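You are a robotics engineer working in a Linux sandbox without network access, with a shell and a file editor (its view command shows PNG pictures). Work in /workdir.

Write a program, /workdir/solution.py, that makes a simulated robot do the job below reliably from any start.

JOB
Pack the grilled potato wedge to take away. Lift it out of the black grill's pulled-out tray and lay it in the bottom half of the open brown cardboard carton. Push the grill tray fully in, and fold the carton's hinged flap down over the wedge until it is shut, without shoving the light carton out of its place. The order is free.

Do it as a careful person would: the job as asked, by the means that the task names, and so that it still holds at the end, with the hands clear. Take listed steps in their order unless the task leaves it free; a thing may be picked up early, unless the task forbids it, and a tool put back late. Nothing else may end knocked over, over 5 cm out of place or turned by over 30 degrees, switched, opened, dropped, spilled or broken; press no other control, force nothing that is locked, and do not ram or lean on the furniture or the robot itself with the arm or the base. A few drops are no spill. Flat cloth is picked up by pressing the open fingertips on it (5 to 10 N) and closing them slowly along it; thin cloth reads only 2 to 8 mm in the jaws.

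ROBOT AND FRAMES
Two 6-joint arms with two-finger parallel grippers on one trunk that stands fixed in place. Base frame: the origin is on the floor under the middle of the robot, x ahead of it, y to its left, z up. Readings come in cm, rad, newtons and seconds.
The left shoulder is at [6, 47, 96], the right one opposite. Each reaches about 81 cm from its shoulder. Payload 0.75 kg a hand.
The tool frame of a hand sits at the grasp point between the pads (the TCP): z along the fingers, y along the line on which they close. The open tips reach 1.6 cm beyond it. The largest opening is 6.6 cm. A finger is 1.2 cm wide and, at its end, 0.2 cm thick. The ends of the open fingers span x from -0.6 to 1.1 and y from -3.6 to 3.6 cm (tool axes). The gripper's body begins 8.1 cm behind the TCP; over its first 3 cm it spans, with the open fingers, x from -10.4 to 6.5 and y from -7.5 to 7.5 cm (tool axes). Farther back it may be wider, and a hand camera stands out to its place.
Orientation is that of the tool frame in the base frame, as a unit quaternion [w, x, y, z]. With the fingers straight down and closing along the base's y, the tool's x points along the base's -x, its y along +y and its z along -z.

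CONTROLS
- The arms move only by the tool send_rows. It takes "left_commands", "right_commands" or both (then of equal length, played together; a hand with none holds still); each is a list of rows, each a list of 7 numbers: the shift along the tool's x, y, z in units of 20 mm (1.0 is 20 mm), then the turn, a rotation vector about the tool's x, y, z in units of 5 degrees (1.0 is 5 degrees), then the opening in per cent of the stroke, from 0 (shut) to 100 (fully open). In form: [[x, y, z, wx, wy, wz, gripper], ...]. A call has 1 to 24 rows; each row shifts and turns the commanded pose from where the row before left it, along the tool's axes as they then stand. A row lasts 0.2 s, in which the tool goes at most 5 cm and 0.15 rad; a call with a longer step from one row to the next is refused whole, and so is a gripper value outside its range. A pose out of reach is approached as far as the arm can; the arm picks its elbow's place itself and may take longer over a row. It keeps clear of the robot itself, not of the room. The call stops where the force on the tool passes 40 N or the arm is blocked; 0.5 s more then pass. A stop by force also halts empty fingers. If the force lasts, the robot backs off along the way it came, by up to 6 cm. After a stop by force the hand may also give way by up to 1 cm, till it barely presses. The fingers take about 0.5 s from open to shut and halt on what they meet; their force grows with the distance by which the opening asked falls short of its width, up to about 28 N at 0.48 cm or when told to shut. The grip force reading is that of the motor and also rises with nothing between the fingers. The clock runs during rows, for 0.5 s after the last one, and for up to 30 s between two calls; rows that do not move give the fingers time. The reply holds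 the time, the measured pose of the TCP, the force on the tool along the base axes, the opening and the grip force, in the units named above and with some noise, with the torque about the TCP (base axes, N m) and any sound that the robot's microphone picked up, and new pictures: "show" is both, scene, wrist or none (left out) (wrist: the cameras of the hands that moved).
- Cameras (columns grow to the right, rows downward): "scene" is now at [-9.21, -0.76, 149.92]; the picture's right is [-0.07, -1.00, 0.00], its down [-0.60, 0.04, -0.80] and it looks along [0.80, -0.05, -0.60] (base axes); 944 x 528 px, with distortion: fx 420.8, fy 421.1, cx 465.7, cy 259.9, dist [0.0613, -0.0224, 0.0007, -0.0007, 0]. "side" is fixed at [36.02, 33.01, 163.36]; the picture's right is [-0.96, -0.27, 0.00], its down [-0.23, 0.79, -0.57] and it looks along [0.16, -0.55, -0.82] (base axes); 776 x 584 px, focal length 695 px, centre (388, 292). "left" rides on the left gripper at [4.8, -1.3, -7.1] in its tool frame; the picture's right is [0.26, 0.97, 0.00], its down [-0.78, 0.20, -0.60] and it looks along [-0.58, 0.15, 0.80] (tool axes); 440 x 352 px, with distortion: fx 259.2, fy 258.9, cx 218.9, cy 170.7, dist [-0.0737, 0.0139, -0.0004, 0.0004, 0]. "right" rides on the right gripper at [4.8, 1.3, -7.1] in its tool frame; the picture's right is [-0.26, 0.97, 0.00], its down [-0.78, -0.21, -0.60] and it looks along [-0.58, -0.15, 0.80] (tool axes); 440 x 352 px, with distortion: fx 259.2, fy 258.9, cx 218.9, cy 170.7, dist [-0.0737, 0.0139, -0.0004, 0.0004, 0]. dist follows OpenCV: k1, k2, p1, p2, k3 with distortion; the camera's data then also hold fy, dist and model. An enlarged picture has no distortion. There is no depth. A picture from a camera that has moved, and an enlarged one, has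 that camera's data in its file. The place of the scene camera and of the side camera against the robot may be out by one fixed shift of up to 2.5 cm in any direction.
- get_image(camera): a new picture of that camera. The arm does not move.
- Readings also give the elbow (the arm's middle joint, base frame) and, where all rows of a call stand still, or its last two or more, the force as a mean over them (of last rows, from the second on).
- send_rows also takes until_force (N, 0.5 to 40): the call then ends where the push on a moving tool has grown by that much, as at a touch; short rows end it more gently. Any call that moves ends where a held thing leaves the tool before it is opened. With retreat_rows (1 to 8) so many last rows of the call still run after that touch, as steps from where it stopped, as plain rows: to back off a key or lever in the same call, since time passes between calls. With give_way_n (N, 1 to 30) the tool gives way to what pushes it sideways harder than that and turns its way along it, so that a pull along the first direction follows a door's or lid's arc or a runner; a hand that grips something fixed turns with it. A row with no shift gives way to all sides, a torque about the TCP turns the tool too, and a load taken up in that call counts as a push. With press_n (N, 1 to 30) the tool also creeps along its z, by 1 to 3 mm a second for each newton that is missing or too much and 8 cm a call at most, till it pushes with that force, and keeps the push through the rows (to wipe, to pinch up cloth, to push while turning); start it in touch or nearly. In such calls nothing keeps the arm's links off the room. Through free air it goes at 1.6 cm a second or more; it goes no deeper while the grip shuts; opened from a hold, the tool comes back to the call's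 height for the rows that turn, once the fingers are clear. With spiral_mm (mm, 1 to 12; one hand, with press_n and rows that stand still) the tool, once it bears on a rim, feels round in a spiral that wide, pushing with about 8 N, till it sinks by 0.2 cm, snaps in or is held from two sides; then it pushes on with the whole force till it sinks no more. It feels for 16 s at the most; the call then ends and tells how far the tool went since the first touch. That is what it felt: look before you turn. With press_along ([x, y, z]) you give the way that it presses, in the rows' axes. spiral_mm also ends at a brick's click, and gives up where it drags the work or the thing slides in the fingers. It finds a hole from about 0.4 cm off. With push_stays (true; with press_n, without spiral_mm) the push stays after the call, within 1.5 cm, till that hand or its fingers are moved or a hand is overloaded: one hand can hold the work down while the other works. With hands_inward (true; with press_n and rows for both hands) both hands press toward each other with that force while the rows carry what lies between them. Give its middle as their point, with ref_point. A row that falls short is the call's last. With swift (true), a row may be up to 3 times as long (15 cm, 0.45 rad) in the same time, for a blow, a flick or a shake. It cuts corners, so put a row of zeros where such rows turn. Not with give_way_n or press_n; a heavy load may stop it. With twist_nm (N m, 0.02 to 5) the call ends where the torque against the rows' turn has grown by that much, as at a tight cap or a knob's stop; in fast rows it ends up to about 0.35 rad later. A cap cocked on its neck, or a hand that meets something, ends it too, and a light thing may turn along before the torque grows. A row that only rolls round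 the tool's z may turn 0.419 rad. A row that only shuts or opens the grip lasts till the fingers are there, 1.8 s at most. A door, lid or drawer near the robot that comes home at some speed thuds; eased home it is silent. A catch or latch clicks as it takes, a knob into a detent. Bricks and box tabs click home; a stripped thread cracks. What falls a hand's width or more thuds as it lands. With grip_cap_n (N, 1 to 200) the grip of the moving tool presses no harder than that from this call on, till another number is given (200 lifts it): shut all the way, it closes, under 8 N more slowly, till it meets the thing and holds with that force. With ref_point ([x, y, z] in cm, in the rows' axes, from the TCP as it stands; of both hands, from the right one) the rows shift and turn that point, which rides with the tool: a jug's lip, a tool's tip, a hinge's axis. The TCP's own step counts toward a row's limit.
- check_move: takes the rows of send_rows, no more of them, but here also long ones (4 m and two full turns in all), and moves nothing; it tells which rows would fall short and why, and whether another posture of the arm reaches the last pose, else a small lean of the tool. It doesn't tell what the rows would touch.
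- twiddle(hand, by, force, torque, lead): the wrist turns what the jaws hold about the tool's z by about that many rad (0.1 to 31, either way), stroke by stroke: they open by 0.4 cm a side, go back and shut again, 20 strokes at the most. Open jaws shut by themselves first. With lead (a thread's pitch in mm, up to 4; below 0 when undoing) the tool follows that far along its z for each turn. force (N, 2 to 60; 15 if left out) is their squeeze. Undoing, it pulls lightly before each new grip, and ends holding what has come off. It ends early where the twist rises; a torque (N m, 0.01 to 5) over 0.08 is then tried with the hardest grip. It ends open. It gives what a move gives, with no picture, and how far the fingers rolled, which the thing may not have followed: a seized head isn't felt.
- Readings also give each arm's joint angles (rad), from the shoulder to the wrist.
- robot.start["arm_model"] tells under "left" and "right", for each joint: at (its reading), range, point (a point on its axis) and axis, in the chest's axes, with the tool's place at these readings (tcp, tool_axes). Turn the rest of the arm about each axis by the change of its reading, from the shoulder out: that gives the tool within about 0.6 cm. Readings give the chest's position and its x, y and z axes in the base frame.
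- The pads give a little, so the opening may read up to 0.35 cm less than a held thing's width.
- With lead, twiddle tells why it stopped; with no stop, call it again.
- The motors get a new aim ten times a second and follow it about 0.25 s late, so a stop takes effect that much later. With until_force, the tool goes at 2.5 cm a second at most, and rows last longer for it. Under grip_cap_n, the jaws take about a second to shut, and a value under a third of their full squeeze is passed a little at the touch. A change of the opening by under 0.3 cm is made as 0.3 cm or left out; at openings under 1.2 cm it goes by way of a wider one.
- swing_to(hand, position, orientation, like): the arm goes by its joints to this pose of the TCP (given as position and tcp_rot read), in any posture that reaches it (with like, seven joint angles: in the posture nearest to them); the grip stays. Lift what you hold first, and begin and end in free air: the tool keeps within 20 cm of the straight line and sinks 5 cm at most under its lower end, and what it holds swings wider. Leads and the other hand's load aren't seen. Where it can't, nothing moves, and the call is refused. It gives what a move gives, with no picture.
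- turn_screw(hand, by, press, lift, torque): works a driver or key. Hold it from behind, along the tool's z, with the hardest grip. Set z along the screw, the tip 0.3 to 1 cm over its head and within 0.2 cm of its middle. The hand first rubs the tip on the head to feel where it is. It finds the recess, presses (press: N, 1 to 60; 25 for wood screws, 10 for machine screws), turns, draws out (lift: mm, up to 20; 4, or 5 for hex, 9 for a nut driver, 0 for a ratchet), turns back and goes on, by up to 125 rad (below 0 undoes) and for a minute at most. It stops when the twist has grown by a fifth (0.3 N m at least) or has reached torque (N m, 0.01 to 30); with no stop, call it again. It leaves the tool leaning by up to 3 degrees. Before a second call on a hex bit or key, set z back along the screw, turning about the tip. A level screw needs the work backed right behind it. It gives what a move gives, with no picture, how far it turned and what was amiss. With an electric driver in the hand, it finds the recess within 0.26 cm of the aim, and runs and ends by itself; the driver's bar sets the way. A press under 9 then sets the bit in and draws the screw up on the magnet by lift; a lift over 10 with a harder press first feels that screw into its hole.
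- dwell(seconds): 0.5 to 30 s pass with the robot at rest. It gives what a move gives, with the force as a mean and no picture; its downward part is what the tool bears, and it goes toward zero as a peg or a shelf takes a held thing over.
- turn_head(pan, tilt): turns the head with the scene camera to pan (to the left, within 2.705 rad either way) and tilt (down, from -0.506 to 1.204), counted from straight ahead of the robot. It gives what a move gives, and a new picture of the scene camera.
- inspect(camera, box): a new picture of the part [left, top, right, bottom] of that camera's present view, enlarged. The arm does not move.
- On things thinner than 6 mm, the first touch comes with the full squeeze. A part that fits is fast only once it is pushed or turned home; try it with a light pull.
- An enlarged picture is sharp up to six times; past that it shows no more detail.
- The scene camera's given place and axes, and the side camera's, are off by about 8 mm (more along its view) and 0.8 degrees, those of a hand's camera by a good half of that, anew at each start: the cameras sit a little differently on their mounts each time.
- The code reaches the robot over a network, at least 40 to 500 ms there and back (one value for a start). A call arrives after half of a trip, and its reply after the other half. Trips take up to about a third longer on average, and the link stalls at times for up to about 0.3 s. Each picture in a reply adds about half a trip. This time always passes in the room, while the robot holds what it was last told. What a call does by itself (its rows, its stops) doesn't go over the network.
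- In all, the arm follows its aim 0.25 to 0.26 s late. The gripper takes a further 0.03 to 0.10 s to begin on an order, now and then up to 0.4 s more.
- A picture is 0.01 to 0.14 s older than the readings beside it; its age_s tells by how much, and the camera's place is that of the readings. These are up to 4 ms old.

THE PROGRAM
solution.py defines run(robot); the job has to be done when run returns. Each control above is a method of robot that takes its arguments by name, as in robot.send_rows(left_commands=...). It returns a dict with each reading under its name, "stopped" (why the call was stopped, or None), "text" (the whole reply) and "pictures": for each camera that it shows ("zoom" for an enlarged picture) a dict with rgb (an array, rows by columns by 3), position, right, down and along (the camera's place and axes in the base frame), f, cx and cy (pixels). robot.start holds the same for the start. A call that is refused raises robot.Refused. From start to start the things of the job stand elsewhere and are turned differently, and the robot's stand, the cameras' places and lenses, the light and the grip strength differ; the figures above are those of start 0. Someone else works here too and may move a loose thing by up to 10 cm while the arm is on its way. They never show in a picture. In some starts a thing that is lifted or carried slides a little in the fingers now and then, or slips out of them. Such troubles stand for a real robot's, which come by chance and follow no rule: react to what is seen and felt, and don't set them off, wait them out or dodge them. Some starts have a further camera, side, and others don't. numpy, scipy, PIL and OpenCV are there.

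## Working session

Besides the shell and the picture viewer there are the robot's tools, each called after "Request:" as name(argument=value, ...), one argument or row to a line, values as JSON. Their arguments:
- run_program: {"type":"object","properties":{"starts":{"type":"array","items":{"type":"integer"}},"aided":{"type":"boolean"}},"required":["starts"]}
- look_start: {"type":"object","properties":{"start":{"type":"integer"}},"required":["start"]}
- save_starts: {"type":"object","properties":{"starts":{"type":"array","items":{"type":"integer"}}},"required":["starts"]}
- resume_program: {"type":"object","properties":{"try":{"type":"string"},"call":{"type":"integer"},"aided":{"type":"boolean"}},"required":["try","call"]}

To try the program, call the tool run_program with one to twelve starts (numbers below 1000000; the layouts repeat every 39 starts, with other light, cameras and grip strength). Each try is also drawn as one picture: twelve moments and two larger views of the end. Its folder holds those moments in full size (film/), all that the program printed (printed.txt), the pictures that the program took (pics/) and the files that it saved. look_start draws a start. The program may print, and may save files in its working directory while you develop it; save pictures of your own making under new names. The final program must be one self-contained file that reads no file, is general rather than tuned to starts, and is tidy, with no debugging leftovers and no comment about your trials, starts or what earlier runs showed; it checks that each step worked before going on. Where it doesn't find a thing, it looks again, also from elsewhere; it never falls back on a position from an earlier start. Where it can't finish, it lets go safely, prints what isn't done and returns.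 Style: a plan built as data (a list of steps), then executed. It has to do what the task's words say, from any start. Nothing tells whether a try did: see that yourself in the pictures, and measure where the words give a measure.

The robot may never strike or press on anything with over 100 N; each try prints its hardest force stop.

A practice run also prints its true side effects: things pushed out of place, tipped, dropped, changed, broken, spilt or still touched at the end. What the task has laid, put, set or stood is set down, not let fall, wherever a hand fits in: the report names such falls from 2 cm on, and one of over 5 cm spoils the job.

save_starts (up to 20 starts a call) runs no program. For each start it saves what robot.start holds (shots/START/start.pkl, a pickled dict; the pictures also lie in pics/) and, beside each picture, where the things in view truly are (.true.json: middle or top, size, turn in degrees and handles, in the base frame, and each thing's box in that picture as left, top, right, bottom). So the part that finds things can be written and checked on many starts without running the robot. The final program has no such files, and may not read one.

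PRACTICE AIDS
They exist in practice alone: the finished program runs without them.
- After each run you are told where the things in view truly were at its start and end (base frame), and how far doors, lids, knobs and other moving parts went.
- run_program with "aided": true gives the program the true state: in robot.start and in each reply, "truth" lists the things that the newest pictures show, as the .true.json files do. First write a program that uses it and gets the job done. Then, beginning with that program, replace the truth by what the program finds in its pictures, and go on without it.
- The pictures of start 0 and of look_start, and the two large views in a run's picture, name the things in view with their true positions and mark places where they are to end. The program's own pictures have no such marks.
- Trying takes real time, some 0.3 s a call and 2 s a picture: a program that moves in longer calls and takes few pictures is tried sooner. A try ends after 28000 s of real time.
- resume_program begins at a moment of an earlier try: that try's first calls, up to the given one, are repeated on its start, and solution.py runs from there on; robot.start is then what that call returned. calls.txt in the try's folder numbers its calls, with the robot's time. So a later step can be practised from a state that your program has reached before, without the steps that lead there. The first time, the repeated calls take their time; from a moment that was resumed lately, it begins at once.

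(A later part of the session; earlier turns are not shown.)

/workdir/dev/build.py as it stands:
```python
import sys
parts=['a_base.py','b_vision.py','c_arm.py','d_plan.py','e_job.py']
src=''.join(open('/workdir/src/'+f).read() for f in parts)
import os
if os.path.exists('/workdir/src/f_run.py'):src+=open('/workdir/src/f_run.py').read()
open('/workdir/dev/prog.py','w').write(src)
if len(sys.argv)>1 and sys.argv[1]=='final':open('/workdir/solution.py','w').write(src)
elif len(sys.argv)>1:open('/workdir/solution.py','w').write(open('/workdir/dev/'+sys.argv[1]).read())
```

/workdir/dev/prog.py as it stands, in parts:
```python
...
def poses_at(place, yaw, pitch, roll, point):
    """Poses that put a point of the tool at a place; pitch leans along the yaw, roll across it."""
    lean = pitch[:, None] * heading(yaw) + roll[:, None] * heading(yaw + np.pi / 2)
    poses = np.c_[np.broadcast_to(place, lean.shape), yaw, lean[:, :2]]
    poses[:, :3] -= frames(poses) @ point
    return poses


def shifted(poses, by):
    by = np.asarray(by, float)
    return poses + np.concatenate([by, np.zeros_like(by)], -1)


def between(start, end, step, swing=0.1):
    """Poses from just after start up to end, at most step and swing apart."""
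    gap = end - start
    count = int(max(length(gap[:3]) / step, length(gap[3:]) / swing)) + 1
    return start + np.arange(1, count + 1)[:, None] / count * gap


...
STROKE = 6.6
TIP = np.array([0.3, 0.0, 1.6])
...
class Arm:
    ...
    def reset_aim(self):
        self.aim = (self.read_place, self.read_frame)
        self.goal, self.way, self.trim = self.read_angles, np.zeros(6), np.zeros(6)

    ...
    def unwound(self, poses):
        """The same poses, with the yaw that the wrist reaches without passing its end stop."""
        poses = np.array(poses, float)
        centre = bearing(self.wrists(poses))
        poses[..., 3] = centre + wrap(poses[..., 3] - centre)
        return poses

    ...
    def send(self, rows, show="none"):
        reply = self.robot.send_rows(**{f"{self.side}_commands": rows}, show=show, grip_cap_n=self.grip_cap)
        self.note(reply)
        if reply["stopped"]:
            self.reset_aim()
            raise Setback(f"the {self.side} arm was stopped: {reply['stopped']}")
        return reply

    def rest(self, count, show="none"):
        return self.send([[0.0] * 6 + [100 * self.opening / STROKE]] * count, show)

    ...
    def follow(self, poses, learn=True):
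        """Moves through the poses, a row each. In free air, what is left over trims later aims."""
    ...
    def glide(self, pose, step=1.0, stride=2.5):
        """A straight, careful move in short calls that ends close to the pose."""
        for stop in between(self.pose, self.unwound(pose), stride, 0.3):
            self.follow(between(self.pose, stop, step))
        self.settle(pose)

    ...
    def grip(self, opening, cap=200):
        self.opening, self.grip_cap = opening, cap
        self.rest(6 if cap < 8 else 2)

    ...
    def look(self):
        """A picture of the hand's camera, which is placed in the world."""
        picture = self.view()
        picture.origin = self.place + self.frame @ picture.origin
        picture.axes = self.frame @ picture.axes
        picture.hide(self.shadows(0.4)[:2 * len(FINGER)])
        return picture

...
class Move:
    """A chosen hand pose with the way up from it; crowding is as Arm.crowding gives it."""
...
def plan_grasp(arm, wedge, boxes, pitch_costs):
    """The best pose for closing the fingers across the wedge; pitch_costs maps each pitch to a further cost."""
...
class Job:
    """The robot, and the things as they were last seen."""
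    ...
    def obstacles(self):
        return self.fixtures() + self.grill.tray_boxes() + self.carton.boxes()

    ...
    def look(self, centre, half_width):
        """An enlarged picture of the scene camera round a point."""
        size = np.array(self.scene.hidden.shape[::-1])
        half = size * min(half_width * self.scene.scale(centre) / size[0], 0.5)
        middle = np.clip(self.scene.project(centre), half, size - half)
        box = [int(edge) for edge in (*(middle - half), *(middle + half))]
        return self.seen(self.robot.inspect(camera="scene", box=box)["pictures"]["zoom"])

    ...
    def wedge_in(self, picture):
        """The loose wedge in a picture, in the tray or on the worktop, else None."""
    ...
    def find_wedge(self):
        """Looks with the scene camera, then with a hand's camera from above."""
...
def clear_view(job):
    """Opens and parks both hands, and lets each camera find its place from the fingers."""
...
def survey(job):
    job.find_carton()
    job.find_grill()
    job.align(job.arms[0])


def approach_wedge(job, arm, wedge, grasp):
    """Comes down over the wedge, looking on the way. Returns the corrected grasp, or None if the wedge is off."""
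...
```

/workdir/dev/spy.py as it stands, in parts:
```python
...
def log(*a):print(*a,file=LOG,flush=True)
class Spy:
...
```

Request:
run_program(
  starts=[5,3,2],
  aided=true,
)

```text
start 5: the program ran to its end; ended at 281 s after 264 calls; force stops 0; side effects: none; picture: runs/010_start5/film.png
truly, at the start (base frame, cm): potato wedge middle [43.3, -39.1, 82.7], turned 0.0 degrees; burger box top [33.9, -6.5, 80.2], turned 24.0 degrees; grill tray middle [40.2, -35.2, 82.2], slid to 17.0 (shut 0.0, open 19.0); burger box lid middle [29.3, 3.8, 89.0], turned to 110.2 degrees (shut 0.0, open 165.0); mince toast middle [43.0, 77.0, 97.8], turned -20.0 degrees; glass plate middle [43.0, 77.0, 96.7], turned -90.0 degrees; baking tray middle [53.5, 77.5, 96.2], turned 0.0 degrees; party grill middle [61.5, -34.0, 84.6], turned -86.0 degrees; tongs middle [62.1, 77.9, 97.5], turned -20.0 degrees; white cheese piece middle [38.0, 20.0, 81.5], turned -90.0 degrees; food box middle [62.8, 78.5, 98.9], turned 0.0 degrees; burger box middle [33.9, -6.5, 81.8], turned 24.0 degrees; olive tongs middle [66.6, 20.4, 90.7], turned -85.0 degrees; tongs arm middle [64.1, 79.6, 97.4], turned to -0.0 degrees (shut 0.0, open 15.0)
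truly, at the end (base frame, cm): potato wedge middle [44.5, -39.9, 82.7], turned -6.0 degrees; burger box top [33.9, -6.5, 80.2], turned 24.0 degrees; grill tray middle [41.3, -35.2, 82.2], slid to 15.99 (shut 0.0, open 19.0); burger box lid middle [29.3, 3.8, 89.0], turned to 110.2 degrees (shut 0.0, open 165.0); party grill middle [61.5, -34.0, 84.6], turned -86.0 degrees; grill cord middle [55.2, -38.6, 58.5]; burger box middle [33.9, -6.5, 81.8], turned 24.0 degrees; waffle iron lid middle [63.2, -3.5, 86.5], turned to -0.0 degrees (shut 0.0, open 84.0); waffle iron middle [62.8, -3.5, 83.0], turned -90.0 degrees; white cheese piece middle [38.0, 20.0, 81.5], turned -90.0 degrees; grill plug middle [31.6, -15.5, 59.3], turned -144.0 degrees; baking tray middle [53.5, 77.5, 96.2], turned 0.0 degrees
truly, parts that move: grill tray slides from 0 (shut) to 190 (open) mm: 170 at the start, 159.9 to 170 on the way, 159.9 at the end; burger box lid turns from 0 (shut) to 165 (open) degrees: 110.2 at the start, 110.2 to 110.2 on the way, 110.2 at the end; tongs arm turns from 0 (shut) to 15 (open) degrees: -0 at the start, -0 to -0 on the way, -0 at the end; waffle iron lid turns from 0 (shut) to 84 (open) degrees: -0 at the start, -0 to -0 on the way, -0 at the end
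0.2 5 r0.53 o0.27 0.08/1.12 1.48/1.12 1.56/1.12 1.48/1.12 1.54/1.12 0 yaw -1 -1.0
0.0 5 r0.76 o0.24 0.16/1.41 1.17/1.39 1.20/1.39 1.13/1.39 1.16/1.39 3 yaw -2 -2.0
0.35 5 r0.41 o0.19 0.28/0.88 LOST None yaw -3 -2.0
-0.2 5 r0.69 o0.11 1.01/0.0 3.94/0.0 4.06/0.0 4.01/0.0 4.07/0.0 0 yaw -3 -4.0
0.1 5 r0.70 o0.30 0.12/1.32 1.28/1.32 1.26/1.32 1.25/1.32 1.24/1.32 1 yaw -4 -4.0
0.2 3 r0.48 o0.32 1.00/0.0 3.95/0.0 3.96/0.0 4.05/0.0 4.10/0.0 0 yaw -5 -6.0
0.2 8 r0.59 o0.21 0.06/1.17 1.54/1.17 LOST None yaw -6 -6.0

start 3: the program ran to its end; ended at 327 s after 253 calls; force stops 0; side effects: none; picture: runs/010_start3/film.png
truly, at the start (base frame, cm): potato wedge middle [35.9, -35.5, 82.7], turned 27.0 degrees; burger box top [31.7, 5.8, 80.2], turned 14.0 degrees; grill tray middle [35.2, -35.2, 82.2], slid to 17.0 (shut 0.0, open 19.0); burger box lid middle [29.1, 16.8, 89.0], turned to 110.2 degrees (shut 0.0, open 165.0); burger box middle [31.7, 5.8, 81.8], turned 14.0 degrees; party grill middle [56.5, -34.0, 84.6], turned -86.0 degrees; pail lid middle [60.8, 13.4, 95.9], turned -90.0 degrees; waffle iron lid middle [58.2, -3.5, 86.5], turned to -0.0 degrees (shut 0.0, open 84.0); olive tongs arm middle [59.7, 18.5, 88.8], turned to -0.0 degrees (shut 0.0, open 7.0); waffle iron middle [57.8, -3.5, 83.0], turned -90.0 degrees; olive tongs middle [61.6, 20.4, 90.7], turned -85.0 degrees; olives pail middle [61.0, 16.8, 87.5], turned -28.0 degrees
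truly, at the end (base frame, cm): potato wedge middle [36.9, -35.5, 82.7], turned -1.0 degrees; burger box top [31.7, 5.8, 80.2], turned 14.0 degrees; grill tray middle [36.0, -35.2, 82.2], slid to 16.25 (shut 0.0, open 19.0); burger box lid middle [29.1, 16.8, 89.0], turned to 110.2 degrees (shut 0.0, open 165.0); party grill middle [56.5, -34.0, 84.6], turned -86.0 degrees; mince toast middle [38.0, 77.0, 97.8], turned -20.0 degrees; glass plate middle [38.0, 77.0, 96.7], turned -90.0 degrees; waffle iron lid middle [58.2, -3.5, 86.5], turned to -0.0 degrees (shut 0.0, open 84.0); waffle iron middle [57.8, -3.5, 83.0], turned -90.0 degrees; baking tray middle [48.5, 77.5, 96.2], turned 0.0 degrees; roast peppers jar middle [57.2, 74.0, 136.6], turned -20.0 degrees; olive tongs middle [61.6, 20.4, 90.7], turned -85.0 degrees; burger box middle [31.7, 5.8, 81.8], turned 14.0 degrees; tongs middle [57.2, 77.9, 97.5], turned -20.0 degrees; olive tongs arm middle [59.7, 18.5, 88.8], turned to -0.0 degrees (shut 0.0, open 7.0)
truly, parts that move: grill tray slides from 0 (shut) to 190 (open) mm: 170 at the start, 162.5 to 170 on the way, 162.5 at the end; burger box lid turns from 0 (shut) to 165 (open) degrees: 110.2 at the start, 110.2 to 110.2 on the way, 110.2 at the end; waffle iron lid turns from 0 (shut) to 84 (open) degrees: -0 at the start, -0 to -0 on the way, -0 at the end; olive tongs arm turns from 0 (shut) to 7 (open) degrees: -0 at the start, -0 to -0 on the way, -0 at the end
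0.2 5 r0.30 o0.10 0.10/1.22 1.59/1.22 1.57/1.22 1.58/1.22 1.63/1.22 1 yaw 27 21.0
0.0 5 r0.52 o0.28 0.09/1.44 1.21/1.39 1.27/1.37 1.22/1.37 1.23/1.37 7 yaw 26 21.0
0.35 5 r0.23 o0.17 0.11/1.1 LOST None yaw 25 18.0
-0.2 5 r0.70 o0.30 0.17/1.2 LOST None yaw 23 17.0
0.1 5 r0.46 o0.14 0.09/1.42 1.23/1.42 1.30/1.42 1.31/1.42 1.22/1.42 2 yaw 21 15.0
0.2 3 r0.37 o0.23 0.06/1.32 1.42/1.32 1.45/1.32 1.51/1.32 1.54/1.32 1 yaw 20 13.0
0.2 8 r0.21 o0.19 0.08/1.2 1.63/1.2 1.66/1.2 1.65/1.2 LOST None yaw 18 -1.0

start 2: the program ran to its end; ended at 317 s after 268 calls; force stops 0; side effects: none; picture: runs/010_start2/film.png
truly, at the start (base frame, cm): potato wedge middle [41.9, -36.8, 82.7], turned -65.0 degrees; burger box top [41.5, 3.3, 80.2], turned 89.0 degrees; grill tray middle [40.2, -35.2, 82.2], slid to 17.0 (shut 0.0, open 19.0); burger box lid middle [30.2, 3.6, 89.0], turned to 110.2 degrees (shut 0.0, open 165.0); burger box middle [41.5, 3.3, 81.8], turned 89.0 degrees; party grill middle [61.5, -34.0, 84.6], turned -86.0 degrees; white cheese piece middle [38.0, 20.0, 81.5], turned -90.0 degrees; waffle iron lid middle [63.2, -3.5, 86.5], turned to -0.0 degrees (shut 0.0, open 84.0); pail lid middle [65.8, 13.4, 95.9], turned -90.0 degrees; waffle iron middle [62.8, -3.5, 83.0], turned -90.0 degrees; olive tongs arm middle [64.7, 18.5, 88.8], turned to -0.0 degrees (shut 0.0, open 7.0)
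truly, at the end (base frame, cm): potato wedge middle [38.6, -38.0, 82.7], turned -61.0 degrees; burger box top [41.5, 3.3, 80.2], turned 89.0 degrees; grill tray middle [40.7, -35.2, 82.2], slid to 16.51 (shut 0.0, open 19.0); burger box lid middle [30.2, 3.6, 89.0], turned to 110.2 degrees (shut 0.0, open 165.0); party grill middle [61.5, -34.0, 84.6], turned -86.0 degrees; grill cord middle [55.2, -38.6, 58.5]; glass plate middle [43.0, 77.0, 96.7], turned -90.0 degrees; grill plug middle [31.6, -15.5, 59.3], turned -142.0 degrees; waffle iron lid middle [63.2, -3.5, 86.5], turned to -0.0 degrees (shut 0.0, open 84.0); burger box middle [41.5, 3.3, 81.8], turned 89.0 degrees; waffle iron middle [62.8, -3.5, 83.0], turned -90.0 degrees; white cheese piece middle [38.0, 20.0, 81.5], turned -90.0 degrees; baking tray middle [53.5, 77.5, 96.2], turned 0.0 degrees; roast peppers jar middle [62.2, 74.0, 136.6], turned -20.0 degrees
truly, parts that move: grill tray slides from 0 (shut) to 190 (open) mm: 170 at the start, 165.1 to 170 on the way, 165.1 at the end; burger box lid turns from 0 (shut) to 165 (open) degrees: 110.2 at the start, 110.2 to 110.2 on the way, 110.2 at the end; waffle iron lid turns from 0 (shut) to 84 (open) degrees: -0 at the start, -0 to -0 on the way, -0 at the end; olive tongs arm turns from 0 (shut) to 7 (open) degrees: -0 at the start, -0 to -0 on the way, -0 at the end; grill switch turns from -26 (shut) to 26 (open) degrees: -26 at the start, -26 to -26 on the way, -26 at the end
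0.2 5 r1.18 o0.22 0.09/1.3 1.14/1.3 LOST None yaw -63 -62.0
0.0 5 r1.16 o0.24 0.09/1.59 1.21/1.43 LOST None yaw -62 -62.0
0.35 5 r0.40 o0.20 0.14/0.0 3.50/0.0 3.64/0.0 3.54/0.0 3.62/0.0 0 yaw -61 -62.0
-0.2 5 r0.84 o0.36 0.11/1.19 LOST None yaw -61 -60.0
0.1 5 r1.24 o0.16 0.07/1.43 1.11/1.38 1.14/1.38 1.16/1.38 1.15/1.38 3 yaw -61 -60.0
0.2 3 r1.17 o0.23 0.14/1.32 1.16/1.32 1.14/1.32 1.15/1.32 LOST None yaw -59 -59.0
0.2 8 r1.19 o0.21 0.09/1.35 1.03/1.35 1.10/1.35 1.12/1.35 1.13/1.32 3 yaw -60 -61.0
```

```bash
cd /workdir; for s in 5 3 2; do echo == $s; grep -a '#' runs/010_start$s/log.txt | grep -a -B3 -A1 ' n6 ' | grep -av '^--' | awk '{printf "%s\n", $0}' | sed 's/  */ /g' | cut -c1-125 | head -15; done; grep -a -B2 'left the tool' runs/010_start2/log.txt | sed 's/  */ /g;s/stopped in.*\]/LOST/' | cut -c1-150
```

```text
== 5
 #35 43.0 r n1 [ 43.22 -39.22 84.03] F [3. 1. 6.] w 2.79 0.0 
 #36 43.8 r n1 [ 43.28 -39.2 84.01] F [ 2. 1. 12.] w 2.77 0.0 wedge.centre=[43.4, -39.1, 82.7] tray.now=16.93
 #37 44.5 r n1 [ 43.4 -39.21 84.2 ] F [-5. -1. -8.] w 2.79 0.0 tray.now=16.92
 #38 47.5 r n6 [ 43.5 -39.17 84.28] F [-1. -0. -0.] w 1.12 6.4 wedge.centre=[43.4, -39.3, 82.8] tray.now=16.91
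 #39 48.5 r n2 [ 43.49 -39.29 85.58] F [-3. -2. -9.] w 1.12 6.4 wedge.centre=[43.5, -39.4, 84.1]
 #74 82.3 r n1 [ 43.17 -39.44 83.65] F [-1. 1. 10.] w 2.79 0.0 tray.now=16.85
 #75 83.0 r n1 [ 43.27 -39.42 83.65] F [-2. -2. 12.] w 2.77 0.1 wedge.centre=[43.6, -39.2, 82.7] tray.now=16.74
 #76 83.9 r n1 [ 43.45 -39.38 83.75] F [-5. -1. -8.] w 2.79 0.1 wedge.centre=[43.7, -39.2, 82.7] tray.now=16.73
 #77 86.7 r n6 [ 43.57 -39.45 83.91] F [0. 1. 0.] w 1.41 6.1 wedge.centre=[43.7, -39.3, 82.8]
 #78 87.7 r n2 [ 43.63 -39.56 85.27] F [-2. -1. -9.] w 1.39 5.7 wedge.centre=[43.8, -39.5, 84.1]
 #111 120.7 r n1 [ 43.67 -39.31 84.34] F [4. 2. 6.] w 2.79 0.0 
 #112 121.5 r n1 [ 43.71 -39.32 84.28] F [3. 2. 9.] w 2.77 0.1 tray.now=16.72
 #113 122.3 r n1 [ 43.78 -39.26 84.33] F [-3. -1. -7.] w 2.79 0.0 
 #114 125.2 r n6 [ 43.94 -39.24 84.61] F [1. 0. 0.] w 0.88 4.3 wedge.centre=[43.7, -39.5, 82.8]
 #115 126.7 r n2 [ 44.04 -39.27 86.07] F [1. 0. 1.] w 0.0 0.0 stopped in row 2 (right hand): the held thing left the tool; th
== 3
 #32 50.3 r n1 [ 36.19 -34.98 84.2 ] F [ 3. -0. 6.] w 2.81 0.1 
 #33 51.2 r n1 [ 36.19 -34.98 84.16] F [ 2. 2. 11.] w 2.78 0.0 tray.now=16.99
 #34 52.2 r n1 [ 36.21 -34.97 84.25] F [-4. -4. -6.] w 2.81 0.1 
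 #35 55.2 r n6 [ 36.37 -34.88 84.35] F [ 1. -0. 1.] w 1.22 4.5 wedge.centre=[36.1, -35.8, 82.8]
 #36 56.3 r n2 [ 36.28 -34.9 85.49] F [ -0. -1. -12.] w 1.22 5.0 wedge.centre=[36.0, -35.8, 83.9]
 #71 98.3 r n1 [ 36.05 -35.72 83.67] F [2. 1. 9.] w 2.81 0.1 
 #72 99.2 r n1 [ 36.12 -35.72 83.67] F [-4. -1. 13.] w 2.78 0.0 wedge.centre=[36.2, -35.8, 82.7] tray.now=16.91
 #73 100.2 r n1 [ 36.28 -35.65 83.85] F [-6. -2. -5.] w 2.81 0.0 tray.now=16.89
 #74 103.0 r n6 [ 36.38 -35.53 83.94] F [-3. -0. -0.] w 1.44 3.8 wedge.centre=[36.2, -35.8, 82.8]
 #75 104.3 r n2 [ 36.42 -35.48 85.15] F [ 1. -0. -11.] w 1.39 9.9 wedge.centre=[36.2, -35.7, 84.0]
 #108 144.7 r n1 [ 36.8 -34.8 84.43] F [ 4. 5. 12.] w 2.74 0.0 
 #109 145.7 r n1 [ 36.89 -34.77 84.43] F [ 3. 6. 15.] w 2.71 0.1 wedge.centre=[36.3, -35.8, 82.7] tray.now=16.79
 #110 146.6 r n1 [ 36.8 -34.82 84.45] F [-7. -3. -6.] w 2.76 0.0 
 #111 149.8 r n6 [ 36.91 -34.81 84.56] F [-2. -2. -0.] w 1.1 6.3 wedge.centre=[36.5, -36.2, 82.8]
 #112 151.5 r n2 [ 36.91 -34.9 85.82] F [3. 2. 2.] w 0.0 22.8 stopped in row 2 (right hand): the held thing left the tool; th
== 2
 #37 50.1 r n1 [ 42.21 -36.25 83.76] F [5. 0. 9.] w 2.78 0.1 
 #38 50.9 r n1 [ 42.3 -36.24 83.75] F [ 2. 1. 14.] w 2.73 0.1 tray.now=16.96
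 #39 51.8 r n1 [ 42.37 -36.21 83.86] F [-7. -2. -7.] w 2.81 0.1 wedge.centre=[42.0, -36.8, 82.7] tray.now=16.95
 #40 54.7 r n6 [ 42.46 -36.19 83.95] F [-2. 0. 0.] w 1.3 5.4 wedge.centre=[42.1, -36.8, 82.8]
 #41 55.7 r n2 [ 42.53 -36.1 85.34] F [-3. -2. -9.] w 1.3 6.0 wedge.centre=[42.2, -36.7, 84.2]
 #65 82.1 r n1 [ 41.04 -36.71 83.62] F [ 6. 0. 13.] w 2.83 0.6 tray.now=16.93
 #66 83.1 r n1 [ 41.14 -36.72 83.61] F [ 5. 2. 17.] w 2.83 0.6 wedge.centre=[41.1, -36.8, 82.7] tray.now=16.82
 #67 83.9 r n1 [ 41.15 -36.71 83.66] F [-5. -1. -3.] w 2.83 0.7 tray.now=16.79
 #68 86.6 r n6 [ 41.2 -36.64 83.75] F [-4. -1. -0.] w 1.59 3.8 wedge.centre=[41.1, -36.9, 82.8]
 #69 88.2 r n2 [ 41.24 -36.69 84.82] F [ -0. -0. -10.] w 1.43 3.3 wedge.centre=[41.0, -36.9, 83.6]
 #94 116.3 r n1 [ 41.44 -37.25 84.62] F [4. 0. 8.] w 2.81 0.1 
 #95 117.2 r n1 [ 41.46 -37.25 84.6 ] F [ 2. -0. 11.] w 2.81 0.0 
 #96 118.1 r n1 [ 41.47 -37.25 84.73] F [-5. -3. -8.] w 2.81 0.0 
 #97 121.3 r n6 [ 41.62 -37.2 84.87] F [-2. -2. -6.] w 0.0 13.8 
 #98 122.4 r n2 [ 41.56 -37.17 86.2 ] F [ -2. -0. -10.] w 0.0 13.2 
 #40 54.7 r n6 [ 42.46 -36.19 83.95] F [-2. 0. 0.] w 1.3 5.4 wedge.centre=[42.1, -36.8, 82.8]
 #41 55.7 r n2 [ 42.53 -36.1 85.34] F [-3. -2. -9.] w 1.3 6.0 wedge.centre=[42.2, -36.7, 84.2]
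 #42 57.4 r n2 [ 40.65 -36.07 85.27] F [2. 2. 0.] w 0.0 5.7 LOST
--
 #72 91.2 r n2 [ 41.29 -34.63 85.43] F [-14. -6. -1.] w 1.43 3.2 wedge.centre=[41.1, -34.9, 84.2]
 #73 92.2 r n2 [ 41.2 -38.46 85.01] F [15. 5. -4.] w 1.43 3.7 wedge.centre=[40.9, -38.7, 83.8]
 #74 94.0 r n1 [ 41.21 -36.57 85.24] F [ 1. -0. 1.] w 0.0 14.9 LOST tray.now=16.78
--
 #136 164.0 r n1 [ 40.63 -37.97 84.27] F [-7. -2. -6.] w 2.81 0.0 
 #137 166.9 r n6 [ 40.77 -37.99 84.38] F [-1. -0. 1.] w 1.19 5.2 wedge.centre=[40.9, -37.9, 82.8]
 #138 168.5 r n2 [ 40.8 -37.96 85.72] F [4. 2. 2.] w 0.0 13.5 LOST
--
 #217 255.4 r n2 [ 41.26 -37.65 85.55] F [-15. -5. 0.] w 1.32 2.3 wedge.centre=[40.8, -38.0, 84.4]
 #218 256.5 r n2 [ 39.07 -37.65 85.29] F [16. 4. -3.] w 1.32 3.0 wedge.centre=[38.6, -38.0, 84.1]
 #219 257.8 r n2 [ 39.89 -36.87 85.59] F [1. 1. 1.] w 0.0 18.6 LOST
```

```bash
cd /workdir; cat > dev/x2.py <<'E'
import sys;sys.path.insert(0,'/workdir/dev')
from spy import *
from prog import *
def quiet(f,*a):
    try:f(*a);return True
    except Setback as e:return False
def touch(arm,above):
    start=arm.place;reached=[0]
    for k in range(1,16):
        arm.follow(shifted(above,-Z*k*.2)[None],learn=False);reached.append(start[2]-arm.place[2])
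        if k>1 and k*.2-reached[-1]>0.1 and reached[-1]-reached[-2]<0.08:break
    return reached[-1],k*.2-reached[-1]
def relax(arm,down):
    place=arm.read_place-down*Z;frame=arm.read_frame
    shift,swing=place-arm.aim[0],Rotation.from_matrix(arm.aim[1].T@frame).as_rotvec()
    row=[*(arm.aim[1].T@shift/2),*(np.degrees(swing)/5),100*arm.opening/STROKE]
    arm.send([[float(v) for v in row]]);arm.reset_aim();arm.aim=(place,frame)
def run(robot):
    job=prog.Job(Spy(robot));arm=job.arms[0]
    try:
        prog.clear_view(job);prog.survey(job)
        for roll,cap,down in((0.17,5,0.1),(0.17,5,0.25),(0.17,5,0),(0.1,5,0.1),(0.25,5,0.1),(0.17,3,0.1),(0.17,7,0.1),(0,5,0.1)):
            w=job.wedge_in(arm.look()) or job.find_wedge()
            grasp,pitch,shift=prog.plan_grasp(arm,w,job.obstacles(),{0.0:0})
            yaw=w.yaw if np.cos(w.yaw-grasp.pose[3])>0 else w.yaw+np.pi
            sg=np.cos(yaw-w.yaw)
            pose=arm.unwound(poses_at(w.foot+Z*1.3*abs(np.sin(roll)),np.array([yaw]),np.zeros(1),np.array([-sg*roll]),TIP))[0]
            g=prog.approach_wedge(job,arm,w,Move(pose,Z,2.7,0,0))
            if g is None:print('no');continue
            above=shifted(g.pose,1.0*Z);arm.glide(above)
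            r,over=touch(arm,above);z0=arm.place[2]
            relax(arm,down)
            quiet(arm.grip,0,cap);out=[(arm.place[2]-z0,arm.width)]
            floor=arm.pose
            try:
                arm.glide(shifted(floor,1.5*Z));P=arm.pose;out.append((arm.read_place[2]-TRUTH['potato wedge']['centre'][2],arm.width))
                for k in range(3):
                    for d in(-2*X,2*Y,-2*Y,0*X):arm.follow(between(arm.pose,shifted(P,d),2))
                out.append((arm.read_place[2]-TRUTH['potato wedge']['centre'][2],arm.width))
                tilt=TRUTH['potato wedge'].get('tilt')
                arm.glide(shifted(floor,0.2*Z))
            except Setback as e:out.append('LOST');tilt=None
            print(roll,cap,down,' '.join(f'{o[0]:.2f}/{o[1]}' if o!='LOST' else o for o in out),tilt)
            arm.grip(4.0);arm.glide(shifted(floor,8*Z))
    except Exception:log(traceback.format_exc());print('failed',traceback.format_exc()[-300:])
E
python3 dev/build.py x2.py
```

```text
(no output)
```

Request:
run_program(
  starts=[5,3,2],
  aided=true,
)

```text
start 5: the program ran to its end; ended at 313 s after 297 calls; force stops 0; side effects: none; picture: runs/011_start5/film.png
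truly, at the start (base frame, cm): potato wedge middle [43.3, -39.1, 82.7], turned 0.0 degrees; burger box top [33.9, -6.5, 80.2], turned 24.0 degrees; grill tray middle [40.2, -35.2, 82.2], slid to 17.0 (shut 0.0, open 19.0); burger box lid middle [29.3, 3.8, 89.0], turned to 110.2 degrees (shut 0.0, open 165.0); mince toast middle [43.0, 77.0, 97.8], turned -20.0 degrees; glass plate middle [43.0, 77.0, 96.7], turned -90.0 degrees; baking tray middle [53.5, 77.5, 96.2], turned 0.0 degrees; party grill middle [61.5, -34.0, 84.6], turned -86.0 degrees; tongs middle [62.1, 77.9, 97.5], turned -20.0 degrees; white cheese piece middle [38.0, 20.0, 81.5], turned -90.0 degrees; food box middle [62.8, 78.5, 98.9], turned 0.0 degrees; burger box middle [33.9, -6.5, 81.8], turned 24.0 degrees; olive tongs middle [66.6, 20.4, 90.7], turned -85.0 degrees; tongs arm middle [64.1, 79.6, 97.4], turned to -0.0 degrees (shut 0.0, open 15.0)
truly, at the end (base frame, cm): potato wedge middle [43.5, -39.3, 82.7], turned -4.0 degrees; burger box top [33.9, -6.5, 80.2], turned 24.0 degrees; grill tray middle [40.8, -35.2, 82.2], slid to 16.42 (shut 0.0, open 19.0); burger box lid middle [29.3, 3.8, 89.0], turned to 110.2 degrees (shut 0.0, open 165.0); party grill middle [61.5, -34.0, 84.6], turned -86.0 degrees; grill cord middle [55.2, -38.6, 58.5]; burger box middle [33.9, -6.5, 81.8], turned 24.0 degrees; waffle iron lid middle [63.2, -3.5, 86.5], turned to -0.0 degrees (shut 0.0, open 84.0); white cheese piece middle [38.0, 20.0, 81.5], turned -90.0 degrees; waffle iron middle [62.8, -3.5, 83.0], turned -90.0 degrees; grill plug middle [31.6, -15.5, 59.3], turned -151.0 degrees; baking tray middle [53.5, 77.5, 96.2], turned 0.0 degrees
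truly, parts that move: grill tray slides from 0 (shut) to 190 (open) mm: 170 at the start, 164.2 to 170 on the way, 164.2 at the end; burger box lid turns from 0 (shut) to 165 (open) degrees: 110.2 at the start, 110.2 to 110.2 on the way, 110.2 at the end; tongs arm turns from 0 (shut) to 15 (open) degrees: -0 at the start, -0 to -0 on the way, -0 at the end; waffle iron lid turns from 0 (shut) to 84 (open) degrees: -0 at the start, -0 to -0 on the way, -0 at the end
0.17 5 0.1 -0.01/1.41 1.12/1.41 1.26/1.32 1
0.17 5 0.25 -0.03/1.41 1.06/1.41 1.15/1.41 1
0.17 5 0 -0.04/1.41 1.16/1.41 1.20/1.39 0
0.1 5 0.1 0.00/1.45 1.06/1.45 1.11/1.45 0
0.25 5 0.1 -0.03/1.32 2.83/0.75 LOST None
0.17 3 0.1 -0.02/1.43 1.14/1.43 1.20/1.43 0
0.17 7 0.1 -0.02/1.39 1.11/1.39 1.14/1.39 1
0 5 0.1 -0.01/1.63 LOST None

start 3: the program ran to its end; ended at 368 s after 286 calls; force stops 0; side effects: none; picture: runs/011_start3/film.png
truly, at the start (base frame, cm): potato wedge middle [35.9, -35.5, 82.7], turned 27.0 degrees; burger box top [31.7, 5.8, 80.2], turned 14.0 degrees; grill tray middle [35.2, -35.2, 82.2], slid to 17.0 (shut 0.0, open 19.0); burger box lid middle [29.1, 16.8, 89.0], turned to 110.2 degrees (shut 0.0, open 165.0); burger box middle [31.7, 5.8, 81.8], turned 14.0 degrees; party grill middle [56.5, -34.0, 84.6], turned -86.0 degrees; pail lid middle [60.8, 13.4, 95.9], turned -90.0 degrees; waffle iron lid middle [58.2, -3.5, 86.5], turned to -0.0 degrees (shut 0.0, open 84.0); olive tongs arm middle [59.7, 18.5, 88.8], turned to -0.0 degrees (shut 0.0, open 7.0); waffle iron middle [57.8, -3.5, 83.0], turned -90.0 degrees; olive tongs middle [61.6, 20.4, 90.7], turned -85.0 degrees; olives pail middle [61.0, 16.8, 87.5], turned -28.0 degrees
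truly, at the end (base frame, cm): potato wedge middle [32.8, -38.2, 82.7], turned 7.0 degrees; burger box top [31.7, 5.8, 80.2], turned 14.0 degrees; grill tray middle [35.4, -35.2, 82.2], slid to 16.87 (shut 0.0, open 19.0); burger box lid middle [29.1, 16.8, 89.0], turned to 110.2 degrees (shut 0.0, open 165.0); party grill middle [56.5, -34.0, 84.6], turned -86.0 degrees; mince toast middle [38.0, 77.0, 97.8], turned -20.0 degrees; glass plate middle [38.0, 77.0, 96.7], turned -90.0 degrees; baking tray middle [48.5, 77.5, 96.2], turned 0.0 degrees; roast peppers jar middle [57.2, 74.0, 136.6], turned -20.0 degrees; olive tongs middle [61.6, 20.4, 90.7], turned -85.0 degrees; waffle iron lid middle [58.2, -3.5, 86.5], turned to -0.0 degrees (shut 0.0, open 84.0); tongs middle [57.2, 77.9, 97.5], turned -20.0 degrees; waffle iron middle [57.8, -3.5, 83.0], turned -90.0 degrees; olive tongs arm middle [59.7, 18.5, 88.8], turned to -0.0 degrees (shut 0.0, open 7.0); burger box middle [31.7, 5.8, 81.8], turned 14.0 degrees
truly, parts that move: grill tray slides from 0 (shut) to 190 (open) mm: 170 at the start, 164.9 to 173.5 on the way, 168.7 at the end; burger box lid turns from 0 (shut) to 165 (open) degrees: 110.2 at the start, 110.2 to 110.2 on the way, 110.2 at the end; waffle iron lid turns from 0 (shut) to 84 (open) degrees: -0 at the start, -0 to -0 on the way, -0 at the end; olive tongs arm turns from 0 (shut) to 7 (open) degrees: -0 at the start, -0 to -0 on the way, -0 at the end
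0.17 5 0.1 0.02/1.39 1.35/1.37 1.37/1.37 1
0.17 5 0.25 0.02/1.39 1.31/1.39 LOST None
0.17 5 0 0.02/1.37 1.37/1.37 LOST None
0.1 5 0.1 0.00/1.49 1.20/1.46 LOST None
0.25 5 0.1 0.00/1.32 1.53/1.3 1.61/1.2 7
0.17 3 0.1 0.00/1.42 1.35/1.42 1.28/1.42 0
0.17 7 0.1 -0.01/1.39 1.38/1.39 LOST None
0 5 0.1 0.01/1.61 1.09/1.51 1.00/1.51 5

start 2: the program ran to its end; ended at 401 s after 342 calls; force stops 0; side effects: none; picture: runs/011_start2/film.png
truly, at the start (base frame, cm): potato wedge middle [41.9, -36.8, 82.7], turned -65.0 degrees; burger box top [41.5, 3.3, 80.2], turned 89.0 degrees; grill tray middle [40.2, -35.2, 82.2], slid to 17.0 (shut 0.0, open 19.0); burger box lid middle [30.2, 3.6, 89.0], turned to 110.2 degrees (shut 0.0, open 165.0); burger box middle [41.5, 3.3, 81.8], turned 89.0 degrees; party grill middle [61.5, -34.0, 84.6], turned -86.0 degrees; white cheese piece middle [38.0, 20.0, 81.5], turned -90.0 degrees; waffle iron lid middle [63.2, -3.5, 86.5], turned to -0.0 degrees (shut 0.0, open 84.0); pail lid middle [65.8, 13.4, 95.9], turned -90.0 degrees; waffle iron middle [62.8, -3.5, 83.0], turned -90.0 degrees; olive tongs arm middle [64.7, 18.5, 88.8], turned to -0.0 degrees (shut 0.0, open 7.0)
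truly, at the end (base frame, cm): potato wedge middle [43.8, -34.8, 82.7], turned -70.0 degrees; burger box top [41.5, 3.3, 80.2], turned 89.0 degrees; grill tray middle [41.1, -35.2, 82.2], slid to 16.1 (shut 0.0, open 19.0); burger box lid middle [30.2, 3.6, 89.0], turned to 110.2 degrees (shut 0.0, open 165.0); party grill middle [61.5, -34.0, 84.6], turned -86.0 degrees; grill cord middle [55.2, -38.6, 58.5]; waffle iron lid middle [63.2, -3.5, 86.5], turned to -0.0 degrees (shut 0.0, open 84.0); grill plug middle [31.6, -15.5, 59.3], turned -153.0 degrees; waffle iron middle [62.8, -3.5, 83.0], turned -90.0 degrees; burger box middle [41.5, 3.3, 81.8], turned 89.0 degrees; white cheese piece middle [38.0, 20.0, 81.5], turned -90.0 degrees; baking tray middle [53.5, 77.5, 96.2], turned 0.0 degrees; roast peppers jar middle [62.2, 74.0, 136.6], turned -20.0 degrees
truly, parts that move: grill tray slides from 0 (shut) to 190 (open) mm: 170 at the start, 161 to 170 on the way, 161 at the end; burger box lid turns from 0 (shut) to 165 (open) degrees: 110.2 at the start, 110.2 to 110.2 on the way, 110.2 at the end; waffle iron lid turns from 0 (shut) to 84 (open) degrees: -0 at the start, -0 to -0 on the way, -0 at the end; olive tongs arm turns from 0 (shut) to 7 (open) degrees: -0 at the start, -0 to -0 on the way, -0 at the end; grill switch turns from -26 (shut) to 26 (open) degrees: -26 at the start, -26 to -26 on the way, -26 at the end
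0.17 5 0.1 0.03/1.43 1.03/1.43 1.08/1.38 1
0.17 5 0.25 -0.01/1.43 0.97/1.43 0.93/1.43 1
0.17 5 0 0.08/1.38 1.03/1.38 1.09/1.38 0
0.1 5 0.1 -0.01/1.51 0.98/1.51 1.02/1.49 1
0.25 5 0.1 0.04/1.27 1.19/1.27 1.09/1.24 4
0.17 3 0.1 0.01/1.46 1.04/1.46 0.98/1.46 1
0.17 7 0.1 -0.03/1.46 1.04/1.43 LOST None
0 5 0.1 0.04/1.62 1.09/1.51 LOST None
```

```bash
cd /workdir; python3 - <<'E'
import re
for s in (3,2,5):
    print('==',s);line=''
    on=False
    for l in open(f'runs/011_start{s}/log.txt'):
        m=re.search(r'#\d+ (\S+) r n(\d+) \[(.*?)\] F .*? w (\S+) (\S+)',l)
        if not m:continue
        t,n,p,w,g=m.groups()
        if n=='6':on=True;line=f't{t} '
        if on:
            if float(w)>2.5 or float(w)<0.2:
                print(line,'END' if float(w)>2.5 else 'LOST '+g);on=False
            else:line+=f'{float(w)*100:.0f}/{float(g):.0f} '
E
```

```text
== 3
t54.7 139/4 137/5 137/4 137/4 137/4 137/4 137/4 137/4 137/3 137/4 137/4 137/4 137/4 137/4 137/4  END
t101.0 139/6 139/6 139/6 139/6 139/6 139/6 139/6 139/7 139/6 139/6  LOST 1.3
t140.5 137/5 137/5 137/4 137/5 137/5 137/5 137/5 137/5 137/5 137/4  LOST 20.7
t180.9 149/7 146/6 146/6 146/0  LOST 14.9
t212.5 132/4 130/3 130/4 130/4 127/3 127/3 127/4 120/5 120/4 120/5 120/4 120/5 120/5 120/5 120/4  END
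t258.1 142/4 142/4 142/4 142/3 142/3 142/3 142/4 142/3 142/4 142/3 142/3 142/3 142/3 142/3 142/3  END
t303.6 139/6 139/5 139/6 139/6 139/6 139/5 139/6 139/5 139/6 139/6  LOST 0.1
t344.8 161/4 151/5 151/5 151/5 151/6 151/6 151/5 151/5 151/5 151/5 151/6 151/5 151/5 151/5 151/5  END
== 2
t54.2 143/6 143/6 143/6 143/6 143/6 143/6 143/6 143/6 143/6 138/5 138/5 138/5 138/5 138/5 138/5  END
t106.5 143/6 143/7 143/6 143/6 143/6 143/6 143/6 143/6 143/5 143/6 143/6 143/6 143/6 143/6 143/6  END
t152.1 138/5 138/4 138/5 138/4 138/5 138/4 138/4 138/5 138/5 138/4 138/4 138/5 138/4 138/4 138/4  END
t204.8 151/5 151/6 151/6 149/6 149/6 149/6 149/5 149/6 149/6 149/6 149/6 149/6 149/6 149/5 149/6 149/6  END
t251.8 127/4 127/5 127/4 127/4 127/4 127/4 127/4 127/4 127/4 127/5 124/4 124/4 124/4 124/4 124/4  END
t297.0 146/3 146/3 146/3 146/3 146/3 146/2 146/3 146/2 146/3 146/3 146/3 146/3 146/3 146/3 146/2  END
t341.7 146/6 143/6 143/6 143/5  LOST 0.1
t385.6 162/6 151/2 151/4 151/3 151/3 151/3 151/3 151/3 151/3 151/3  LOST 6.3
== 5
t46.7 141/8 141/7 141/8 141/8 141/8 141/7 141/7 141/8 141/8 132/5 132/5 132/5 132/5 132/5 132/4  END
t86.6 141/6 141/7 141/6 141/6 141/7 141/7 141/7 141/6 141/7 141/6 141/7 141/7 141/7 141/6 141/7  END
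t124.7 141/7 141/7 141/7 141/6 139/7 139/6 139/7 139/7 139/6 139/7 139/7 139/7 139/6 139/6 139/7  END
t163.7 145/6 145/7 145/7 145/7 145/6 145/6 145/6 145/6 145/6 145/7 145/6 145/6 145/7 145/6 145/6  END
t202.2 132/7 75/0  LOST 0.1
t228.7 143/4 143/4 143/4 143/4 143/4 143/4 143/4 143/3 143/4 143/4 143/4 143/4 143/4 143/4 143/3  END
t267.6 139/7 139/6 139/6 139/7 139/7 139/6 139/7 139/6 139/7 139/7 139/6 139/6 139/6 139/7 139/6  END
t306.8 163/4  LOST 7.8
```

```bash
cd /workdir; python3 - <<'E'
s=open('dev/x2.py').read()
a=s.index('        for roll,cap,down in');b=s.index('            w=job.wedge_in')
s=s[:a]+"        for roll,cap,down,mode in [(0.14,c,0.1,m) for m in('still','move','move','big') for c in (2,3.2,5)]:\n"+s[b:]
a=s.index('                for k in range(3):');b=s.index("                out.append((arm.read_place[2]-TRUTH['potato wedge']['centre'][2],arm.width))\n                tilt")
s=s[:a]+'''                for k in range(4):
                    for d in(-2*X,2*Y,-2*Y,0*X):
                        if mode=='still':arm.rest(2)
                        elif mode=='big':arm.follow(between(arm.pose,shifted(P,d*2+Z*1.5),2))
                        else:arm.follow(between(arm.pose,shifted(P,d),2))
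'''+s[b:]
s=s.replace("print(roll,cap,down,","log('RES',mode,cap,")
open('dev/x2.py','w').write(s)
E
cat > dev/w.py <<'E'
import re,sys,glob
for d in sorted(glob.glob(f'/workdir/runs/{sys.argv[1]}_start*')):
    print('==',d[-8:]);line='';on=False;last=None;k=0
    for l in open(d+'/log.txt'):
        if l.startswith('RES'):print(' '.join(l.split()[1:int(sys.argv[2]) if len(sys.argv)>2 else 3]),'|',line);line=''
        m=re.search(r'#\d+ (\S+) r n(\d+) \[(.*?)\] F .*? w (\S+) (\S+)',l)
        if not m:continue
        t,n,p,w,g=m.groups()
        if n=='6' and float(w)<2.5:on=True;line=f'g{g} ';last=None;k=0
        if on:
            if float(w)>2.5:on=False
            elif float(w)<0.2:line+=f'LOST@{k}';on=False
            elif w!=last:line+=f'{k}:{float(w)*100:.0f} '
            last=w;k+=1
E
python3 dev/build.py x2.py
```

```text
(no output)
```

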